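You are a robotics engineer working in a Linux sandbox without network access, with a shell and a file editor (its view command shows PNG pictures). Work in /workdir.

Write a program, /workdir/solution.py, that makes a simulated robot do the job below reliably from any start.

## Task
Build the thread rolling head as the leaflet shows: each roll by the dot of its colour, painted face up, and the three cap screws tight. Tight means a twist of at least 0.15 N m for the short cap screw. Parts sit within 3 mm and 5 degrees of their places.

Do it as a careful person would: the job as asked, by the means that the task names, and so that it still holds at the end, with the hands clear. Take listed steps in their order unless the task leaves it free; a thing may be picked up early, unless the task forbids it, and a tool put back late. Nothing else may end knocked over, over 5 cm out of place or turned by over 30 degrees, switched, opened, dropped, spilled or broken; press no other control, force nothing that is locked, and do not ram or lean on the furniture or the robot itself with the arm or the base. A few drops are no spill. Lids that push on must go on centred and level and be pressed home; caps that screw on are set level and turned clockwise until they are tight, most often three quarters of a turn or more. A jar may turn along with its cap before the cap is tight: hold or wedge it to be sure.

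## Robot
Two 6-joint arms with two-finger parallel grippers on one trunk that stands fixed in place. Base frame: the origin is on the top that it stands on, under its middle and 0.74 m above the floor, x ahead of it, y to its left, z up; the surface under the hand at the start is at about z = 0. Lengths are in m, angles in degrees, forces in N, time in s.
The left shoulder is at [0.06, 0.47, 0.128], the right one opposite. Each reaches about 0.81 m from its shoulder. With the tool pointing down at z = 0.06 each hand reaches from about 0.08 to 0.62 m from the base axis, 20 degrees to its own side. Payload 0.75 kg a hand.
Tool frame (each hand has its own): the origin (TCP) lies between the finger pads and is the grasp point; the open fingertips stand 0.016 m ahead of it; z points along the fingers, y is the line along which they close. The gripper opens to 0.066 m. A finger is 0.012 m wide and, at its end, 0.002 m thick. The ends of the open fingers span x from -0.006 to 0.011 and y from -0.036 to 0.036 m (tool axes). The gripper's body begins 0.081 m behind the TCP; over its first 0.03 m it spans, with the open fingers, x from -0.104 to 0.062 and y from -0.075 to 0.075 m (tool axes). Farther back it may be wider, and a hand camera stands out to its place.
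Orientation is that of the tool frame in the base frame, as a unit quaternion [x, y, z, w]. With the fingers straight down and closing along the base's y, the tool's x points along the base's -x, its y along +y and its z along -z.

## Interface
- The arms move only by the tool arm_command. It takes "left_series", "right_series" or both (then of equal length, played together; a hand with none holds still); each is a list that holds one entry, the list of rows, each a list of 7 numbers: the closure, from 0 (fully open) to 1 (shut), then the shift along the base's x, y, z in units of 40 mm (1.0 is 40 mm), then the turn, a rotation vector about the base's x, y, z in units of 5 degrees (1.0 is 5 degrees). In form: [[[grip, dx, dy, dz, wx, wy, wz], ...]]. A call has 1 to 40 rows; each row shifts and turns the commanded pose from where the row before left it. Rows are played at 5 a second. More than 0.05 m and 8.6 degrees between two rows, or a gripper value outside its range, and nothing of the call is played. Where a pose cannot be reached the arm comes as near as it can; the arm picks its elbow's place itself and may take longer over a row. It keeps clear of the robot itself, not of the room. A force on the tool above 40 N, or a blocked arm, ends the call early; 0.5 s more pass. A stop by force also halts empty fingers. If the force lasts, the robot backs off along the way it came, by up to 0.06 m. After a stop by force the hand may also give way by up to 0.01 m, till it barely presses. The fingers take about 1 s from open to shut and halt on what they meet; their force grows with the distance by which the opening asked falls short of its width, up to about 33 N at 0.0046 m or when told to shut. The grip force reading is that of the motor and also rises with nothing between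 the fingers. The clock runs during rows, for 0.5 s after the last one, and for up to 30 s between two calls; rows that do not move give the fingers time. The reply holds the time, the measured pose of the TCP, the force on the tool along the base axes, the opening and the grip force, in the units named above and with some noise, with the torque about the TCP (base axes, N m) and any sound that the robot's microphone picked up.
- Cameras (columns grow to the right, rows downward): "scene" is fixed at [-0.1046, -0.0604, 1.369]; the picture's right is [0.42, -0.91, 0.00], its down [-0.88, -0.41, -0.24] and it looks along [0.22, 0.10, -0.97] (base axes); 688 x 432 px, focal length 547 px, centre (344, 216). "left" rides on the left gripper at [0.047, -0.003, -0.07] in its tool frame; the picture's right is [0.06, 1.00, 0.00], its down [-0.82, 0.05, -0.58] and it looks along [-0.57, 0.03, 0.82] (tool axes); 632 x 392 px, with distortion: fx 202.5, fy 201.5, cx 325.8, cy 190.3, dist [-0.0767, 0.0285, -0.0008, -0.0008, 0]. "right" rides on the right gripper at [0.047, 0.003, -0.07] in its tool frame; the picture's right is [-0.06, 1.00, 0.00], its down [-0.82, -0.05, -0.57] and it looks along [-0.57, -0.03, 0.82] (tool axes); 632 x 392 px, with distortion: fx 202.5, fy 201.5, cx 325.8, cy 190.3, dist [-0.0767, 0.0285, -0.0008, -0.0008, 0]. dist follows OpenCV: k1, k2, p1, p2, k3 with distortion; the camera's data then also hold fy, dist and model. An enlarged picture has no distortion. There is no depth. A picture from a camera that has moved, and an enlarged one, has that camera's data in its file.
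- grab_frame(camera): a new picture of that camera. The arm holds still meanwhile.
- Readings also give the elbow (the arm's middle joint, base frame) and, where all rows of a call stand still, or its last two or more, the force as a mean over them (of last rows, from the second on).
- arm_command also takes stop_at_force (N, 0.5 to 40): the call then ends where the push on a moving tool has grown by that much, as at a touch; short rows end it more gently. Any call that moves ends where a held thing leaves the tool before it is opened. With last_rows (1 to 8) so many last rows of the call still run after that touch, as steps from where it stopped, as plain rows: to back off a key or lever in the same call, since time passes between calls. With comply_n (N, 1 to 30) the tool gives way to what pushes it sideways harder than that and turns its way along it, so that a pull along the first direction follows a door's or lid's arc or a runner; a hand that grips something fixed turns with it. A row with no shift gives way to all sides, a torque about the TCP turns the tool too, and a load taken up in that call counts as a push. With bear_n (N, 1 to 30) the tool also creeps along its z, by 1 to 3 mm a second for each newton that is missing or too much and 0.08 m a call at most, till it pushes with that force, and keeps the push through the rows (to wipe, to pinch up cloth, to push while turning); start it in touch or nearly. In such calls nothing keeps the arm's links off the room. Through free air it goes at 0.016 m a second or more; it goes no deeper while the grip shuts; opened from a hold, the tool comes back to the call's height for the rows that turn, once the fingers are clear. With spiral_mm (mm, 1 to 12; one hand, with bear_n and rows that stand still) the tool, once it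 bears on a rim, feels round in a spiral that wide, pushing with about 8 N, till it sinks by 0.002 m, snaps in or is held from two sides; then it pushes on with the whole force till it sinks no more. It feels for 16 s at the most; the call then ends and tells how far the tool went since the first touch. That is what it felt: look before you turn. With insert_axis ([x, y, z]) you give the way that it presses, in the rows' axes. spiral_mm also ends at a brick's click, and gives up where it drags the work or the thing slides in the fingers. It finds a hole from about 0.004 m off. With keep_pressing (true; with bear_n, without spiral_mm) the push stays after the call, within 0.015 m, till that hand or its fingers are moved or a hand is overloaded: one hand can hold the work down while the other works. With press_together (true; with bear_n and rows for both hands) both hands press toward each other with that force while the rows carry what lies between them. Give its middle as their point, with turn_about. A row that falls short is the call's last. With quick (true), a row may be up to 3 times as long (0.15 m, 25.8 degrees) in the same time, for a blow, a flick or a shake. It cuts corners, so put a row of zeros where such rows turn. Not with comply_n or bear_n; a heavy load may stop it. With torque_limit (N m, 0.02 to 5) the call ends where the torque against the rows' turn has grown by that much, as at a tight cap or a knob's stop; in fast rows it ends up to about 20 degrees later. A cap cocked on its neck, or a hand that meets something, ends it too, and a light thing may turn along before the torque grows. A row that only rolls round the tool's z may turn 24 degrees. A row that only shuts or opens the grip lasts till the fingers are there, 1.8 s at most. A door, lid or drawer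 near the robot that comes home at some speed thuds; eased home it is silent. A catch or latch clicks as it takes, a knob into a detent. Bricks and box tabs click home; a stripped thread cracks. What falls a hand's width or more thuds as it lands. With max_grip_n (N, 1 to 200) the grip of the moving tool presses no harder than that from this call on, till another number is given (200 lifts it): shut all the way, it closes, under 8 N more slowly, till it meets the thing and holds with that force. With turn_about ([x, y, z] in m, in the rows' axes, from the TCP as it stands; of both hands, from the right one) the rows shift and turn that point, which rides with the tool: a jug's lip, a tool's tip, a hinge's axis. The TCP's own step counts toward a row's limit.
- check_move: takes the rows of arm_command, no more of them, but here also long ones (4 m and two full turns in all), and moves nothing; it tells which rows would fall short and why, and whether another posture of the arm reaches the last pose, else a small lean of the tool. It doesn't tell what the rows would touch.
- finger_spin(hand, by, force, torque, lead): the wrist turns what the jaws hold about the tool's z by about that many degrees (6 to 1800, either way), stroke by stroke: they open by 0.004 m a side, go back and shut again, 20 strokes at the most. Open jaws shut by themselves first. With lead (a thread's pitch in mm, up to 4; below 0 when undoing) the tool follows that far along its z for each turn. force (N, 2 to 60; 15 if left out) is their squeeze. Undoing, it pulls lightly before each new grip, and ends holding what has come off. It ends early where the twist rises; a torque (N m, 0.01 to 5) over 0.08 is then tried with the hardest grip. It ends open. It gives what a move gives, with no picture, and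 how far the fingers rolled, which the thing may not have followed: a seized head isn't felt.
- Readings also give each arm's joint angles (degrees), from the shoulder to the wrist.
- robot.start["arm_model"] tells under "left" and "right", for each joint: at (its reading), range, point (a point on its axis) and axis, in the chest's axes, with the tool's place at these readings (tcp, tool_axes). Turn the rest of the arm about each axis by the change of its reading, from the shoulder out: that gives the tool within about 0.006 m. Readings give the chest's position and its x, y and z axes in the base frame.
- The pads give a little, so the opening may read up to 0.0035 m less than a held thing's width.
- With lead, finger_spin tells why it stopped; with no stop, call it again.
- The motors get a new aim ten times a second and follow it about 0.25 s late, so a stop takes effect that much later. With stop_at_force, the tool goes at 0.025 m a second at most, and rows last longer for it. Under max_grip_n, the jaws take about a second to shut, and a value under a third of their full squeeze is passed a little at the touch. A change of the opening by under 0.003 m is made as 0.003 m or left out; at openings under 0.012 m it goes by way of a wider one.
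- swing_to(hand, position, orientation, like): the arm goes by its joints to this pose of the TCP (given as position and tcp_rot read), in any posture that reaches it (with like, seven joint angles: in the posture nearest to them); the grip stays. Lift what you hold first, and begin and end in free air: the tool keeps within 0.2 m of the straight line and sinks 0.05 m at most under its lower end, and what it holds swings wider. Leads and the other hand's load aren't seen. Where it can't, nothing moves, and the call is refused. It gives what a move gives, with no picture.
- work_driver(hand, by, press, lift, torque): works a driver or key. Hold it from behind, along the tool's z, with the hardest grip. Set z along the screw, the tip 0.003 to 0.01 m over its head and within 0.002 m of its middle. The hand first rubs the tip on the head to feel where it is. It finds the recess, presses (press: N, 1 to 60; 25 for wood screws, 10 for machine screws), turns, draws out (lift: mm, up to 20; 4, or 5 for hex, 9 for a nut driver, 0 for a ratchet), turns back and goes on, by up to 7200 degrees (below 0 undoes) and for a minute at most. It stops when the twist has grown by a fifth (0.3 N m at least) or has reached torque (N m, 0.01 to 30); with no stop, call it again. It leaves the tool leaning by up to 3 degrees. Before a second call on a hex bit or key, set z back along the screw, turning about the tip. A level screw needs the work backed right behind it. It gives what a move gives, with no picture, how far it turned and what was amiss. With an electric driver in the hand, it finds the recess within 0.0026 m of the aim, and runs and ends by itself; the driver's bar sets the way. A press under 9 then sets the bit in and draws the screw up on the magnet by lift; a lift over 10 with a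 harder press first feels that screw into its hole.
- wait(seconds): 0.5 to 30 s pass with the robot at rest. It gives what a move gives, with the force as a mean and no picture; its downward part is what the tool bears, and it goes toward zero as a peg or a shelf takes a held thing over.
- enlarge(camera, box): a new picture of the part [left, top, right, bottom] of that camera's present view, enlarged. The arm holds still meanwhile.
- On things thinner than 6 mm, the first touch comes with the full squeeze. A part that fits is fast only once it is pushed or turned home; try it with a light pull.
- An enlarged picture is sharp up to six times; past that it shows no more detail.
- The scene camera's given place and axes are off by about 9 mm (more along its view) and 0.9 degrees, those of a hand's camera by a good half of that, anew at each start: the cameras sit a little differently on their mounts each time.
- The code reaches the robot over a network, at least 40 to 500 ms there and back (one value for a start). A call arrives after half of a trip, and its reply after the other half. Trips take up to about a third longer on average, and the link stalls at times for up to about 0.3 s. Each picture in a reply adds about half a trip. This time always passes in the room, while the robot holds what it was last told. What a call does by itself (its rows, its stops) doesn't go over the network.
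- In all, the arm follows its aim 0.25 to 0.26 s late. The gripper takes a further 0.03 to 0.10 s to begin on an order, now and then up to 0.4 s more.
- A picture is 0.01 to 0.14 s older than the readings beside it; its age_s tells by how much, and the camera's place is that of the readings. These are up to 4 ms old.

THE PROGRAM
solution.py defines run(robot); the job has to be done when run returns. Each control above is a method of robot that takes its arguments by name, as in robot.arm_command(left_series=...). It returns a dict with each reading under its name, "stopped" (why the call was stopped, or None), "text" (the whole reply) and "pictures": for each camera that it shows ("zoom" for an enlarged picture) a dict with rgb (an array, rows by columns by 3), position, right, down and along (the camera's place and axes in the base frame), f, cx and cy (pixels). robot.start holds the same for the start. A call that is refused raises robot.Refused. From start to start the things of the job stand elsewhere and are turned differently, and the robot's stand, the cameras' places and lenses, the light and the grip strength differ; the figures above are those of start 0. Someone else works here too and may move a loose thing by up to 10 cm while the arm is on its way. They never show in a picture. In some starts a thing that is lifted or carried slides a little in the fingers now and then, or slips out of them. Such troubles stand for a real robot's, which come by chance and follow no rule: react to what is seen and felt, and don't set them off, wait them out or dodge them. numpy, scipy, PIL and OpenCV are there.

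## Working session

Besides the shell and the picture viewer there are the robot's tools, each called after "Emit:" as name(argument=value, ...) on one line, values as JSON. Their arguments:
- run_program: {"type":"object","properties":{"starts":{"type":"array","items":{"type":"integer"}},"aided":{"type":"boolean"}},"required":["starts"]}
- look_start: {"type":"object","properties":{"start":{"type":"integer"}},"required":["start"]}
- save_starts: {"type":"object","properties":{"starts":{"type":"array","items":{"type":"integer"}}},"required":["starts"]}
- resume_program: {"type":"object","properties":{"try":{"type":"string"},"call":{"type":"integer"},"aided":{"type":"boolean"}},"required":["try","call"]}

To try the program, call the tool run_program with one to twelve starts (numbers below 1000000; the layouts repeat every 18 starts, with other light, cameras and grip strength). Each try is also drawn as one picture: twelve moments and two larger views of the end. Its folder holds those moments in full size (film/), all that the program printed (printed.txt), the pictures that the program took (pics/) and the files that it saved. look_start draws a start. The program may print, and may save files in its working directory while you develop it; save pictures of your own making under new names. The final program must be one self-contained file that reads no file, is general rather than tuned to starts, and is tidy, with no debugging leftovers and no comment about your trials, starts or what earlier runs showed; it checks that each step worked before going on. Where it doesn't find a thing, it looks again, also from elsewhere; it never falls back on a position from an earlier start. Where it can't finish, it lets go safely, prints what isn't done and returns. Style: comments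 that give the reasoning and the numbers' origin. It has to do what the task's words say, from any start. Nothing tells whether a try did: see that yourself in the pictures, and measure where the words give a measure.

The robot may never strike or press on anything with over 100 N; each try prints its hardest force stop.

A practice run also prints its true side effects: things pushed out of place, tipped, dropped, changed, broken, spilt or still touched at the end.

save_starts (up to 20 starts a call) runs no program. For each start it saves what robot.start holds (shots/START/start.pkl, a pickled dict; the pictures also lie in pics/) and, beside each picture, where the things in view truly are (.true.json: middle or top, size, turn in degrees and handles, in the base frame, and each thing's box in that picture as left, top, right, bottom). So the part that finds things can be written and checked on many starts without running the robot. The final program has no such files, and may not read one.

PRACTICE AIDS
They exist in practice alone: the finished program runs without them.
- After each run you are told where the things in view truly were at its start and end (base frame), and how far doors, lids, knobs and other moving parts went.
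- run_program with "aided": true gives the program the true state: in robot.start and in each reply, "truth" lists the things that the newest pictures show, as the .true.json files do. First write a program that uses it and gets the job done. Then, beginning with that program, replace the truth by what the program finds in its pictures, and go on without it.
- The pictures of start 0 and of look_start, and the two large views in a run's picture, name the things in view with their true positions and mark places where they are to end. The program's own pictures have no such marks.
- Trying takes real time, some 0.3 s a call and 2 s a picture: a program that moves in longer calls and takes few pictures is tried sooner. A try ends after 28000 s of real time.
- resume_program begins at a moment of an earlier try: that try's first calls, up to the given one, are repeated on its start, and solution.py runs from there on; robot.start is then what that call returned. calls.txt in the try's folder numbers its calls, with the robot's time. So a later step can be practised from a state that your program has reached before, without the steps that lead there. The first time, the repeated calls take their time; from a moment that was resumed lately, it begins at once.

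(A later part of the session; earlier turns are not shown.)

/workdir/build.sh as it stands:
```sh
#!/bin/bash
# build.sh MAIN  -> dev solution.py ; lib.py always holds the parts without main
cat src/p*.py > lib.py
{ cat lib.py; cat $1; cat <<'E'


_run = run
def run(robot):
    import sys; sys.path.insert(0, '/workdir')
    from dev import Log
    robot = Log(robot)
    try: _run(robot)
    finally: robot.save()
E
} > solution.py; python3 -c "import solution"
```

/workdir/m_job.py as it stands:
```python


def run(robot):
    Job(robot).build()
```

```bash
cd /workdir; cat src/p8_handle.py src/p8r_recover.py
```

```text
# ---------------------------------------------------------------- taking and placing parts

# How far a thing may stray from where it is expected: along, then about x, y and z.
STANDING = (5 * MM, 5 * MM, 1 * MM, 1 * DEG, 1 * DEG, 10 * DEG)
HEAD = (5 * MM, 5 * MM, 1.5 * MM, 0.2 * DEG, 0.2 * DEG, 5 * DEG)
IN_HAND = (1.5 * MM, 0.2 * MM, 1 * MM, 0.3 * DEG, 1.5 * DEG, 1.5 * DEG)     # the jaws fix its y
PLAY = (2 * MM, 2 * MM, 0.3 * MM, 0.2 * DEG, 0.2 * DEG, 3 * DEG)            # the plate on its spindles
ON_HEAD = (1 * MM, 1 * MM, 4 * MM, 1.5 * DEG, 1.5 * DEG, 3 * DEG)
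# The share of its outline that a part on the head must show. A roll's grey flank is lost there.
SEATED_SUPPORT = {SPINDLE: 0.55, RING: 0.7, PLATE: 0.55, SCREW: 0.65, **dict.fromkeys(ROLLS, 0.4)}

# Heights above its seat at which a part can catch on its way down: the hole's rim, the spindle's
# top and shoulder, or the plate's top and the post's.
SPINDLE_TOP = BODY_TOP - JOURNAL + SPINDLE_LENGTH
CATCHES = {SPINDLE: [JOURNAL], RING: [SPINDLE_TOP - BODY_TOP, SPINDLE_TOP - JOURNAL - BODY_TOP],
           PLATE: [SPINDLE_TOP - POST_TOP], SCREW: [SHANK, SHANK - PLATE_TOP]}
CATCHES.update({roll: [height - RING_HEIGHT for height in CATCHES[RING]] for roll in ROLLS})
OVER_HEAD = 0.125       # fingertips at this height are clear of the finished head


class Handling(Looking):
    """Takes parts and leaves them, with a look before and after each move."""

    def __init__(self, robot):
        super().__init__(robot)
        self.handled = set()    # the kinds of parts that the fingers have been at
        self.doubtful = []      # keys of parts that count as on the head, but have to be seen there

    def look_at(self, arm, thing):
        """A close look at a loose part; returns it as it truly lies."""
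        shot = arm.shoot_at(thing.pose(thing.shape.corners), 12 * MM)
        solids = self.bench.solids_near(thing)
        fits = [fit(shot, thing.shape, thing.pose, STANDING, 3 * MM, search, solids) for search in (0, 10 * MM)]
        self.robot.say('  look', thing.shape.name, np.ravel([(f.support * 100, f.seen * 100) for f in fits]).astype(int), (fits[0].centre - thing.centre) / MM, angle_between(fits[0].pose.axis, thing.pose.axis) / DEG)  #DBG
        if thing.shape is SPINDLE and lying(thing.pose):
            fits = find_lying_spindles(shot, solids, np.arctan2(*thing.pose.axis[1::-1]))
            self.robot.say('  lying', [(f.centre - thing.centre) / MM for f in fits])  #DBG
        for seen in best_of(fits, 0.6, 0.25):
            self.bench.swap(thing, seen)
            return seen
        arm.shunned.append(arm.q)       # it may only be hard to see from here
        raise Trouble(f"the {thing.shape.name} is not where it was")

    def picture_of_head(self, arm):
        return arm.shoot_at(self.bench.head.pose(rim(50 * MM, 50 * MM)), 8 * MM)

    def look_at_head(self, shot, sigma=HEAD):
        """Bring the head's pose up to date from a picture, if that shows enough of it, and the
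        plate's pose on it."""
        bench, head = self.bench, self.bench.head
        seen, there = fit(shot, head.shape, head.pose, sigma, 2.5 * MM), True
        if seen.seen > 0.08:
            if seen.support < 0.7:
                seen = fit(shot, head.shape, head.pose, HEAD, 2.5 * MM, 10 * MM)
            self.robot.say('  head', seen.support, seen.seen, (seen.pose.p - head.pose.p) / MM, rotvec(seen.pose.R @ head.pose.R.T) / DEG)  #DBG
            # A flat view can wash out most of its edges; a few will do if they are where they were.
            there = seen.support >= (0.3 if length(seen.centre - head.centre) < 2.5 * MM else 0.6)
            if there:
                bench.head = Thing(head.shape, levelled(seen.pose, POST_TOP * MM))
        # The plate hides most of the body, but it vouches for it if it is seen in its place.
        if not (THE_PLATE in bench.mounted and self.finds_seated(shot, THE_PLATE, PLAY) or there):
            raise Trouble("the head is not where it was")

    def finds_seated(self, shot, key, sigma=ON_HEAD):
        """Whether a picture shows a part that is counted as on the head truly in its place: within
        the task's 3 mm and 5 degrees. The plate's play and a screw's height are noted."""
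        bench, shape, head = self.bench, key[0], self.bench.head.pose
        others = BODY.solids + [solid for k, part in bench.mounted.items() if k != key for solid in part.solids]
        seen = fit(shot, shape, head * bench.mounted[key].pose, sigma, 3 * MM, solids=[s.at(head) for s in others])
        found = head.inverse() * seen.pose
        off = found(shape.middle) - seat(*key)(shape.middle)
        self.robot.say('  seated' if sigma is ON_HEAD else '  play', shape.name, key[1], seen.support, seen.seen, off / MM, rotvec(found.R) / DEG)  #DBG
        if (seen.support < SEATED_SUPPORT[shape] or seen.seen < 0.1 or angle_between(found.axis, EZ) > 5 * DEG
                or length(off[:2]) > 3 * MM or not -3 * MM < off[2] < (THREAD + 6 * MM if shape is SCREW else 3 * MM)):
            return False
        if shape is PLATE:
            bench.mount(key, flat(*levelled(found, PLATE_TOP * MM).p[:2], POST_TOP * MM, found.yaw))
        elif shape is SCREW and abs(off[2] - bench.height(key)) > 3.5 * MM:     # else its turns tell more
            bench.mount(key, seat(*key).shifted(off[2] * EZ))
        return True

    def confirm(self, first=()):
        """Look at the doubtful parts on the head, from several sides if need be, and strike off
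        those that are not seen there; returns whether all were. first are pictures at hand."""
        for shot in itertools.chain(first, self.close_ups(self.bench.head.pose(50 * MM * EZ), 60 * MM)):
            self.look_at_head(shot)
            self.doubtful = [key for key in self.doubtful if not self.finds_seated(shot, key)]
            if not self.doubtful:
                return True
        while self.doubtful:
            self.bench.mount(self.doubtful.pop())
        return False

    def inspect(self, arm, key):
        """From the hand's place over a part on the head, check that the part is seated."""
        self.doubtful = [key]
        self.go(arm, arm.pose.shifted((OVER_HEAD - arm.pose(PINCH)[2]) * EZ))
        if not self.confirm([self.picture_of_head(arm)]):
            raise Trouble(f"the {key[0].name} is not seated on the head")

    def look_at_load(self, arm):
        """Bring the load's pose in the hand up to date, as it may have slid; returns whether the
        picture told it."""
        held = arm.held
        arm.feel_load()
        if not arm.held:
            raise Trouble(f"the {held.shape.name} has slipped out of the fingers")
        shot = arm.shoot_at(arm.pose(held.pose(held.shape.corners)), 6 * MM)
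        seen = fit(shot, held.shape, shot.tool * held.pose, IN_HAND, 2 * MM, in_hand=True)
        if seen.support < 0.8:
            loose = np.multiply(IN_HAND, (3, 1, 4, 1, 4, 2))
            slid = fit(shot, held.shape, shot.tool * held.pose, loose, 4 * MM, 9 * MM, in_hand=True)
            slid = fit(shot, held.shape, slid.pose, IN_HAND, 2 * MM, in_hand=True)
            self.robot.say('  slid?', seen.support, slid.support, (slid.pose.p - seen.pose.p) @ shot.tool.R / MM)  #DBG
            seen = slid if slid.support > seen.support + 0.05 else seen
        new = shot.tool.inverse() * seen.pose
        self.robot.say('  load', seen.support, seen.seen, 'grip', (new(held.shape.grip) - held.pose(held.shape.grip)) / MM, 'foot', (new.p - held.pose.p) / MM, rotvec(new.R @ held.pose.R.T) / DEG)  #DBG
        if seen.support >= 0.5:
            arm.held = Thing(held.shape, new)
        return seen.support >= 0.5

    def take(self, arm, thing, hold):
        """Take up a loose part; hold is the tool's pose in the part's frame."""
        shape = thing.shape
        self.go(arm, (thing.pose * hold).shifted(RISE * EZ))
        thing = self.look_at(arm, thing)
        grasp = thing.pose * hold
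        if self.bench.room(grasp.p[None], grasp.R[None], hand_points(shape.width + TO_TAKE))[0] < -1.5 * MM:
            raise Trouble(f"there is no room to take the {shape.name}")
        self.handled.add(shape)
        self.come_down(arm, grasp, shape.width + TO_TAKE)
        arm.set_opening(0)
        self.robot.say('  shut', arm.opening / MM, arm.reply[arm.name + '_finger_force'], (grasp.inverse() * arm.pose).p / MM)  #DBG
        if not shape.width - SQUEEZE < arm.opening < shape.width + 1.5 * MM:
            self.let_go(arm, shape)
            raise Trouble(f"the fingers missed the {shape.name}")
        # The jaws have centred it between them and set it parallel to their faces.
        pose = arm.pose.inverse() * thing.pose
        R = about(EX, np.arctan(pose.axis[1] / pose.axis[2]) if abs(pose.axis[2]) > 0.3 else 0) @ pose.R
        arm.held = Thing(shape, Pose(pose(shape.grip) * (1, 0, 1) - R @ shape.grip, R))
        self.bench.swap(thing)
        arm.ease_to(arm.pose.shifted(30 * MM * EZ), step=8 * MM, touching=True)

    def come_down(self, arm, grasp, opening):
        """From above a pose, lower the fingers to it, only that wide open."""
        arm.set_opening(opening)
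        above = grasp.shifted(18 * MM * EZ)         # the fingertips are still clear of any part
        arm.ease_to(above, PINCH, 15 * MM)
        arm.trim(above, PINCH, 1.2 * MM)
        arm.ease_to(grasp.shifted(6 * MM * EZ), PINCH, 8 * MM)
        arm.settle(grasp, PINCH, 2.5 * MM, 2.5 * MM)
        self.robot.say('    down', arm.off_by(grasp, PINCH) / MM, arm.q / DEG)  #DBG

    def let_go(self, arm, shape, up=35 * MM, wider=TO_LET_GO):
        """Open a little and draw the fingers straight up."""
        arm.held = None
        arm.set_opening(shape.width + wider)
        arm.ease_to(arm.pose.shifted(up * EZ), PINCH, 10 * MM, touching=True)

    def lower(self, arm, pose, height):
        """Lower the load gently to that height over a pose; returns how far from it it stays."""
        hold, foot = arm.held.pose.inverse(), arm.held.pose.p
        arm.ease_to(pose.shifted(height * EZ) * hold, foot, 4 * MM, touching=True)
        self.robot.say('  lower to', height / MM, arm.off_by(pose * hold, foot) / MM, arm.force, arm.opening / MM)  #DBG
        return arm.off_by(pose * hold, foot)

    def lead_in(self, arm, key, local):
        """From above the head, lead the load down to a pose in the body's frame; returns how far
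        short of it the load stops."""
        bench, shape = self.bench, key[0]
        catches, rest = np.multiply(CATCHES[shape], MM), THREAD * (shape is SCREW)

        def target(catch):
            """A screw has to find the hole of the plate first, which has some play on the body."""
            if shape is SCREW and catch == catches[0]:
                hole = bench.mounted[THE_PLATE].pose(np.r_[POSTS[key[1]], 0] * MM)
                return bench.head.pose * local.shifted((hole - local.p) * (1, 1, 0))
            return bench.head.pose * local

        def tool(height):
            return target(catches[0]).shifted((catches[0] + height) * EZ) * arm.held.pose.inverse()

        arm.ease_to(tool(14 * MM), arm.held.pose.p)
        self.look_at_head(self.picture_of_head(arm), np.multiply(HEAD, 0.1))
        arm.ease_to(tool(6 * MM), arm.held.pose.p, 5 * MM)
        arm.trim(tool(6 * MM), arm.held.pose.p, 0.5 * MM)
        for catch in catches:
            if length(target(catch).p - target(catches[0]).p) > 1 * MM:     # push the plate into line
                self.lower(arm, target(catch), catch + 3 * MM)
            depth = min(6 * MM, catch - rest + 2 * MM)
            if self.lower(arm, target(catch), catch - depth)[2] > catch - 2 * MM and catch - depth > rest:
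                return catch - rest
        off = self.lower(arm, target(0), rest - 3 * MM)
        return max(off[2] - rest, length(off[:2]))

    def way_on(self, arm, key):
        """How the load is best put on: the cost, its seated pose in the body's frame, and the
        tool's pose above that."""
        bench, shape, hold = self.bench, key[0], arm.held.pose.inverse()
        cost, pose = placing(bench, arm, shape, hold, bench.head.pose * unscrewed(key), graze=2 * MM)
        pose = pose.shifted(-THREAD * (shape is SCREW) * EZ)
        return cost, bench.head.pose.inverse() * pose, pose.shifted((CATCHES[shape][0] + 35) * MM * EZ) * hold

    def put_on(self, arm, key):
        """Put the load on the head, let go and check that it is seated."""
        bench, shape = self.bench, key[0]
        # An arm may be 3 mm off its readings, so what stops a little short time after time is home.
        for allowed in np.array([2.5, 3.5, 4.5, 5.5]) * MM:
            self.go(arm, vantage(bench, arm, self.way_on(arm, key)[2]))
            if not self.look_at_load(arm):
                raise Trouble(f"the {shape.name} is not in the fingers as it was taken")
            self.look_at_head(self.picture_of_head(arm))
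            cost, local, above = self.way_on(arm, key)
            if cost == np.inf:
                raise Trouble(f"the {shape.name} cannot be put on as it is held")
            self.go(arm, above)
            if self.lead_in(arm, key, local) < allowed:
                bench.mount(key, unscrewed(key))
                self.doubtful = [key]
                self.let_go(arm, shape, max(CATCHES[shape][0], 25) * MM)
                return self.inspect(arm, key)
            self.robot.say('CAUGHT', shape.name)  #DBG
            arm.ease_to(arm.pose.shifted((above.p[2] - arm.pose.p[2]) * EZ), step=6 * MM, touching=True)
        raise Trouble(f"the {shape.name} catches on its way down")

    def set_down(self, arm, target):
        """Leave the load on the bench at a target."""
        shape = arm.held.shape
        cost, pose = placing(self.bench, arm, shape, arm.held.pose.inverse(), target, graze=2 * MM)
        if cost == np.inf:
            raise Trouble(f"the {shape.name} cannot be set down as it is held")
        self.go(arm, pose.shifted(30 * MM * EZ) * arm.held.pose.inverse())
        self.look_at_load(arm)
        arm.ease_to(pose.shifted(6 * MM * EZ) * arm.held.pose.inverse(), arm.held.pose.p)
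        self.lower(arm, pose, -2 * MM)
        centre = arm.pose(arm.held.centre)
        self.bench.things.append(Thing(shape, pose.shifted((centre - pose(shape.middle)) * (1, 1, 0))))
        self.let_go(arm, shape, wider=(3 if shape is SPINDLE else 1) * TO_LET_GO)   # a touch would topple it

    def put_aside(self, arm):
        """Set the load down at a free place nearby, upright or lying, as the hold allows. If the
        fingertips reach past it, it is let go that much higher."""
        shape, hold = arm.held.shape, arm.held.pose.inverse()
        spots = sorted(self.bench.free_places(shape), key=lambda spot: length(spot - arm.pose.p))[:60:4]
        self.robot.say('put aside', shape.name)  #DBG
        for up in (0, 4 * MM, 8 * MM):
            poses = [pose.shifted(up * EZ) for spot in spots for pose in upright_at(shape, spot) + lying_at(shape, spot)]
            cost = [placing(self.bench, arm, shape, hold, pose, graze=2 * MM)[0] for pose in poses]
            if min(cost, default=np.inf) < np.inf:
                return self.set_down(arm, poses[np.argmin(cost)])
        raise Trouble(f"there is no place for the {shape.name}")


# ---------------------------------------------------------------- putting things right

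class Recovering(Handling):
    """Gets clear after a trouble, and finds out anew where everything is."""

    def back_off(self, arm):
        """Open fingers that hold nothing loose, and lift the hand slowly out of the work."""
        arm.read(self.robot.wait(seconds=1))
        arm.feel_load()
        if not arm.held and arm.opening > 2 * MM:
            arm.set_opening(arm.opening + TO_LET_GO)
        for up in np.arange(OVER_HEAD - arm.pose(PINCH)[2], 0, -10 * MM):
            if arm.reaches(arm.pose.shifted(up * EZ)):
                return arm.ease_to(arm.pose.shifted(up * EZ), step=8 * MM, touching=True)

    def get_clear(self, and_park=False):
        """Bring both hands out of the work and empty them, as far as that can be done."""
        for arm in self.arms:
            for action in (self.back_off, self.put_aside) + (self.park,) * and_park:
                try:
                    if arm.held or action != self.put_aside:
                        action(arm)
                except (Trouble, self.robot.Refused) as trouble:
                    print(f"Trouble: {trouble}")
                    self.robot.say('TROUBLE in get_clear', trouble)  #DBG

    def take_stock(self):
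        """Find the head and all the parts, from more places as long as something is missing."""
        bench = self.bench
        shots = self.survey()
        if self.handled:
            self.review_head()
        self.look_for_fallen(shots)
        more = self.closer_pictures()
        while bench.missing():
            pictures = next(more, None)
            if pictures is None:
                break
            shots += pictures
            bench.things += [] if bench.all_of(LEAFLET) else find_leaflet(shots)
            for shot in pictures:
                self.take_in(shot)
            self.look_for_fallen(pictures)
            self.robot.say('closer: missing', [s.name for s in bench.missing()])  #DBG

    def look_for_fallen(self, shots):
        """Search pictures for those missing parts that have been in a hand."""
        bench = self.bench
        solids = [solid for thing in bench.fixed + bench.things + [bench.head] for solid in thing.solids]
        for shape in self.handled.intersection(bench.missing()):
            found = [thing for shot in shots for thing in find_fallen(shot, shape, solids)]
            if found:
                bench.note(max(found, key=lambda thing: thing.quality))
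                self.robot.say('fallen', shape.name, len(found), bench.things[-1].centre / MM, bench.things[-1].pose.axis, bench.things[-1].support)  #DBG

    def review_head(self):
        """If the parts of the present step do not add up, see which of them sit on the head: one
        may have dropped into its place, or have been drawn out of it again."""
        bench = self.bench
        keys = bench.step()
        if any(bench.count(shape) != PARTS.count(shape) for shape, _ in keys):
            for key in keys:
                if key not in bench.mounted:
                    bench.mount(key, unscrewed(key))
            self.doubtful = list(dict.fromkeys(self.doubtful + keys))
        if self.doubtful:
            self.confirm()
```

```bash
cd /workdir; cat src/p8t_turn.py src/p9_job.py
```

```text
# ---------------------------------------------------------------- turning screws

PITCH = 1.25 * MM               # of an M8 thread
TURNING_GRIP = 27.5 * MM * EZ   # on a screw; the fingertips then stay 4.5 mm clear of the plate
NEARLY_HOME = 0.6 * MM          # a screw's height is reckoned from its turns, to about half of this
TIGHT = 0.15                    # N m, from the task
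NOTCH = 6 * DEG                 # on its seat a screw's twist grows by about 0.08 N m in this much


class Turning:
    """Fingers that turn a screw by the wrist's last joint; a roll is a reading of that joint. They
    start open round its head, with the tool at the pose upright."""

    def __init__(self, bench, arm, key, upright):
        self.bench, self.arm, self.key, self.upright = bench, arm, key, upright
        self.first, self.last = arm.roll_room()
        self.roll = self.middle = arm.solve(upright.p, upright.R)[5]
        self.depth = 0.0        # how much lower than TURNING_GRIP the fingers hold

    def stance(self, roll, height):
        """The hand turns about its pinch, or else the head would work out of the fingers."""
        R = self.upright.R @ about(EZ, roll - self.middle)
        return Pose((self.bench.head.pose * seat(*self.key))(TURNING_GRIP + height * EZ) - R @ PINCH, R)

    def grip(self, roll, deep=False):
        """Take a new grip at that roll. A deep one is safe from slipping off the head, but may
        miss its flats and give little twist."""
        arm = self.arm
        pose = self.stance(roll, self.bench.height(self.key) - deep * MM)
        arm.set_opening(SCREW.width + TO_TAKE)
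        if abs(roll - self.roll) > 5 * NOTCH:       # open fingers that swing round would brush the boss
            arm.ease_to(arm.pose.shifted(12 * MM * EZ), PINCH, 8 * MM)
            arm.roll_to(roll)
            arm.ease_to(pose.shifted(9 * MM * EZ), PINCH)
            arm.trim(pose, PINCH, 1.2 * MM)
        else:
            arm.roll_to(roll)
        arm.settle(pose, PINCH, (2.5 if deep else 1.3) * MM, 1.8 * MM)
        arm.set_opening(0)
        if not SCREW.width - SQUEEZE < arm.opening < SCREW.width + 1.5 * MM:
            raise Trouble("the fingers missed the screw")
        # From here the hand must not rise, or it would lift a screw that has not yet caught.
        self.roll, self.depth = roll, 2 * deep * MM - min(arm.off_by(pose, PINCH)[2], 0)

    def turn_by(self, angle, pause=0):
        """Turn the screw, following its thread down."""
        height = self.bench.height(self.key)
        angles = np.linspace(0, angle, int(angle / (8 * DEG)) + 2)[1:]
        heights = np.maximum(height - angles / (2 * np.pi) * PITCH, 0)
        path = self.arm.through([self.stance(self.roll + a, h - self.depth) for a, h in zip(angles, heights)])
        self.bench.mount(self.key, seat(*self.key).shifted(heights[-1] * EZ))
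        self.roll += angle
        self.arm.play(path, touching=True, pause=pause)

    def run_down(self):
        """Turn the screw in long strokes till it is nearly home."""
        while (angle := (self.bench.height(self.key) - NEARLY_HOME) / PITCH * 2 * np.pi) > NOTCH:
            self.grip(self.first, deep=True)
            self.turn_by(min(angle, self.last - self.first))
            self.arm.robot.say('  stroke', self.bench.height(self.key) / MM, self.arm.opening / MM, self.arm.torque[2] * 100, self.arm.off_by(self.stance(self.roll, self.bench.height(self.key)), PINCH) / MM)  #DBG

    def pull(self):
        """Turn on notch by notch till the head resists so much that it prises the fingers apart or
        aside; going on from there would throw it out of them. Returns the most twist felt, as a
        list of one, or an empty list if the wrist comes to its end first."""
        arm = self.arm
        least, twist, start = arm.opening, 0.0, arm.pose(PINCH)
        felt = []  #DBG
        while self.roll + NOTCH < self.last:
            self.turn_by(NOTCH, pause=2)
            least, twist = min(least, arm.opening), max(twist, arm.torque[2])
            felt.append(round(arm.torque[2] * 100))  #DBG
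            if arm.opening > least + 0.55 * MM or length((arm.pose(PINCH) - start)[:2]) > 2.5 * MM:
                arm.robot.say('  pull', len(felt), felt[-6:], (arm.opening - least) / MM, (arm.pose(PINCH) - start) / MM, arm.reply[arm.name + '_finger_force'], [(round(t['centre'][2] * 1e3), t['yaw']) for t in arm.robot.truth or [] if 'cap screw' in t['name'] and length(np.array(t['centre'][:2]) - arm.pose.p[:2]) < .02])  #DBG
                return [twist]
        return []

    def draw_tight(self):
        """Pull till the twist has surely passed the mark. Its reading scatters by 0.03 N m, and a
        weak grip gives little more than is asked for; but each pull draws the screw a little
        tighter. So the less they pass the mark by, the more pulls are made."""
        twists = []
        for _ in range(14):
            # A new grip three notches back meets the head as it did before the twist rose, and
            # so does one half a turn farther back.
            back = max(self.roll - 3 * NOTCH, self.first)
            self.grip(back if back < self.last - 10 * NOTCH else back - np.pi)
            twists += self.pull()
            if len(twists) > 1 and sum(max(twist - TIGHT, 0) for twist in twists) > 0.25:
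                return
        if not twists or np.median(twists) < TIGHT:
            raise Trouble("the screw does not get tight")


# ---------------------------------------------------------------- the job

MOST_TROUBLES = 8               # in a row, with no part added and no screw tightened


class Job(Recovering):
    """Builds the head step by step."""

    def __init__(self, robot):
        super().__init__(robot)
        self.trail = []         # where the body stood before each time that it was slid
        self.tight = set()      # the keys of the tight screws
        self.tried = []         # a screw's key for each time that it was begun

    def choose(self, keys):
        """The easiest way to bring some loose part straight to one of these seats."""
        options = []
        for arm in self.arms:
            for thing in self.bench.choices(keys[0][0]):
                ways = grasps(self.bench, arm, thing)
                for key in keys:
                    cost, hold = transfer(self.bench, arm, thing, self.bench.head.pose * unscrewed(key), ways)
                    options.append((cost + (arm in self.parked), arm, thing, hold))
        if not options:
            raise Trouble(f"no {keys[0][0].name} is to be seen")
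        return min(options, key=lambda option: option[0])

    def hand_over(self, keys, to_beat):
        """Set a part down where, and so that, an arm can take it to one of these seats at less
        than that cost; returns whether there was such a way."""
        bench, shape, best = self.bench, keys[0][0], (np.inf,)

        def onward(thing, pose):
            cost = min(transfer(bench, arm, Thing(shape, pose), bench.head.pose * unscrewed(keys[0]))[0] for arm in self.arms)
            if thing.pose.axis[2] < -0.5 and lying(pose):       # half way up is a gain in itself
                return min(cost, 30)
            return cost if cost < to_beat - 3 else np.inf

        for thing in bench.choices(shape):
            ways = {arm: grasps(bench, arm, thing) for arm in self.arms}
            for spot in bench.free_places(shape, thing)[:90:6]:
                for pose in upright_at(shape, spot) * (shape is not SCREW) + lying_at(shape, spot):
                    cost, hold, arm = min((transfer(bench, arm, thing, pose, ways[arm]) + (arm,) for arm in self.arms),
                                          key=lambda option: option[0])
                    if cost < best[0]:
                        best = min(best, (cost + onward(thing, pose), arm, thing, hold, pose), key=lambda option: option[0])
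                if best[0] < 16:
                    break
            if best[0] < np.inf:
                cost, arm, thing, hold, pose = best
                self.robot.say('hand over', shape.name, arm.name, cost, thing.centre / MM, pose.p / MM, pose.axis)  #DBG
                self.take(arm, thing, hold)
                self.set_down(arm, pose)
                return True
        return False

    def fetch(self, keys):
        """Take up a part for one of these seats, or move it to where that is easier."""
        self.robot.tag = keys[0][0].name; self.robot.checkpoint(self, globals())  #DBG
        cost, arm, thing, hold = self.choose(keys)
        if cost > 25 and self.hand_over(keys, cost):
            return
        if cost == np.inf:
            raise Trouble(f"no way was found to bring the {thing.shape.name} to the head")
        self.robot.say('fetch', thing.shape.name, arm.name, cost, thing.centre / MM, 'lean', angle_between((thing.pose * hold).axis, -EZ) / DEG)  #DBG
        self.take(arm, thing, hold)

    def deliver(self, arm, keys):
        """Put the load on at the easiest of these seats, or aside if its hold suits none."""
        self.robot.tag = arm.held.shape.name  #DBG
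        cost, key = min(((self.way_on(arm, key)[0], key) for key in keys if key[0] is arm.held.shape),
                        key=lambda option: option[0], default=(np.inf, None))
        self.robot.say('deliver', arm.held.shape.name, key and key[1], cost, 'lean', angle_between(arm.held.pose.axis, -EZ) / DEG)  #DBG
        if cost == np.inf:
            self.put_aside(arm)
        else:
            self.put_on(arm, key)

    def spin_pose(self, place):
        """The cost, the arm and the tool's pose with which a screw's head at a place is turned.
        The tool stands on the screw's axis, and leans only as far as the arm's reach demands."""
        way, lean = (x.ravel() for x in np.meshgrid(np.arange(12) * 30 * DEG, np.array([0, 2, 4, 6, 9]) * DEG))
        options = []
        for arm in self.arms:
            R = turn(heading(way) * lean[:, None]) @ pointing(np.arctan2(*(place - arm.shoulder)[1::-1]))
            p = place - PINCH[2] * R[..., 2]
            q = arm.solve(p, R, SPARE)
            cost = (lean / (3 * DEG))**2 + (np.maximum(65 * DEG - q[:, 2], 0) / (12 * DEG))**2 + (arm is self.right)
            cost += sum(12 * np.exp(-(length((q - bad)[:, :5]) / (5 * DEG))**2) for bad in arm.shunned)
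            options += [(c, arm, Pose(*pose)) for c, *pose in zip(cost, p, R) if not np.isnan(c)]
        return min(options, key=lambda option: option[0], default=(np.inf, None, None))

    def tighten(self, key):
        """Turn a screw in with the fingers till it is tight."""
        bench = self.bench
        self.robot.tag = 'tighten'; self.robot.checkpoint(self, globals())  #DBG
        self.tried.append(key)

        def stance():
            _, arm, pose = self.spin_pose((bench.head.pose * bench.mounted[key].pose)(TURNING_GRIP))
            if not arm:
                raise Trouble("no arm reaches the screw upright")
            self.go(arm, pose.shifted(30 * MM * EZ))
            return arm, pose

        self.inspect(stance()[0], key)
        arm, upright = stance()
        self.robot.say('tighten', key[1], arm.name, angle_between(upright.axis, -EZ) / DEG, 'height', bench.height(key) / MM)  #DBG
        self.come_down(arm, upright, SCREW.width + TO_TAKE)
        turning = Turning(bench, arm, key, upright)
        turning.run_down()
        turning.draw_tight()
        self.let_go(arm, SCREW, 20 * MM)
        arm.roll_to(0)
        self.inspect(arm, key)
        if bench.height(key) > 2 * MM:
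            raise Trouble("the screw is stuck above its seat")
        self.tight.add(key)

    def draw_out(self):
        """Slide the bare body outward if a post stands too near the trunk to be reached upright.
        The shut fingers pull it by its bore, so it does not turn. It is meant to end within 40 mm
        of where it was found; returns whether it was moved."""
        bench, arm = self.bench, self.left
        origin = (self.trail + [bench.head.pose.p])[0]

        def cost(shift):
            return sum(self.spin_pose(bench.head.pose(np.r_[post, POST_TOP + 20] * MM) + shift)[0] for post in POSTS)

        def free(shift):
            edge = np.vstack([bench.head.pose(rim(62 * MM, 2 * MM, count=48)) + share * shift for share in (0.5, 1)])
            return min(solid.gap(edge).min() for thing in bench.things for solid in thing.obstacles) > 0

        # A short pull is lost in the arm's give, so a further one has to be worth more.
        if len(self.trail) > 2 or cost(0) < (8 if self.trail else 4):
            return False
        goals = [origin + far * heading(way) for far in np.array([15, 25, 35, 40]) * MM for way in np.arange(-5, 6) * 15 * DEG]
        shifts = [(goal - bench.head.pose.p) * (1, 1, 0) for goal in goals]
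        shift = min(filter(free, shifts), key=lambda s: min(cost(s), 99) + length(s) / (50 * MM), default=0 * EZ)
        bore = (BODY_TOP - 4) * MM * EZ
        R = pointing(*(x.ravel() for x in np.meshgrid(SPINS, np.array([0, 8, 16, -8, -16]) * DEG)))
        p, hand = bench.head.pose(bore) - R @ PINCH, hand_points(0)
        ways = costs(bench, arm, p + 12 * MM * EZ, R, hand) + costs(bench, arm, p + shift, R, hand, bench.head)
        self.robot.tag = 'draw'; self.robot.checkpoint(self, globals()); self.robot.say('draw out', shift / MM, cost(0), cost(shift), ways.min())  #DBG
        if not cost(shift) < cost(0) - 1 or length(shift) > 50 * MM or ways.min() == np.inf:
            return False
        R = R[np.argmin(ways)]
        self.go(arm, Pose(bench.head.pose(bore) - R @ PINCH + 75 * MM * EZ, R))
        self.look_at_head(self.picture_of_head(arm))
        start = Pose(bench.head.pose(bore) - R @ PINCH, R)
        self.come_down(arm, start, 0)
        self.trail.append(bench.head.pose.p)
        # The soft arm trails its aim by some 15 mm under the body's friction; that is added on.
        play = 5 * MM * unit(shift)         # of the fingers in the bore
        end, lead = start.shifted(shift + play), np.zeros(3)
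        for _ in range(4):
            arm.ease_to(end.shifted(lead), PINCH, 4 * MM, touching=True)
            lag = -arm.off_by(end, PINCH)
            self.robot.say('  pulled', lag / MM, arm.force)  #DBG
            if length(lag) < 3 * MM:
                break
            lead = np.clip(lead + 0.8 * lag, -22 * MM, 22 * MM)
        moved = (arm.pose(PINCH) - start(PINCH) - play) * (1, 1, 0)
        bench.head = Thing(bench.head.shape, bench.head.pose.shifted(moved))
        arm.ease_to(start.shifted(moved + 5 * MM * EZ), PINCH, touching=True)
        arm.ease_to(start.shifted(moved + 75 * MM * EZ), PINCH, 15 * MM)
        arm.set_opening(FULL_OPENING)
        self.look_at_head(self.picture_of_head(arm))
        return True

    def undone(self):
        """What is still to do, in words."""
        return ([f"{shape.name} {i + 1} is not on" for keys in STEPS for shape, i in keys if (shape, i) not in self.bench.mounted]
                + [f"screw {key[1] + 1} is not tight" for key in STEPS[-1] if key not in self.tight])

    def advance(self):
        """Do the next thing. All three screws go in before any is tightened, as the plate has play."""
        self.tight &= set(self.bench.mounted)
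        keys, loaded = self.bench.open_seats(), [arm for arm in self.arms if arm.held]
        if loaded:
            self.deliver(loaded[0], keys)
        elif not self.handled and self.draw_out():
            pass
        elif keys:
            self.fetch(keys)
        else:
            self.tighten(min((key for key in STEPS[-1] if key not in self.tight), key=self.tried.count))

    def build(self):
        """Work through the steps. After a trouble: get clear, take stock and go on from there."""
        troubles, fewest, lost = 0, len(self.undone()), True
        for _ in range(150):
            try:
                if lost:
                    if troubles:
                        self.get_clear()
                    self.take_stock()
                    lost = False
                if not self.undone():
                    break
                self.advance()
            except (Trouble, self.robot.Refused) as trouble:
                print(f"Trouble: {trouble}")
                self.robot.say('TROUBLE', trouble); self.robot.checkpoint(self, globals())  #DBG
                troubles, lost = troubles + 1, True
                if troubles > MOST_TROUBLES:
                    break
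            if len(self.undone()) < fewest:
                troubles, fewest = 0, len(self.undone())
        self.get_clear(and_park=True)
        print("Not done: " + "; ".join(self.undone()) if self.undone() else "The head is built and its screws are tight.")
```

```bash
cd /workdir; ./build.sh m_job.py; rm -rf src_027; cp -r src src_027
```

```text
(no output)
```

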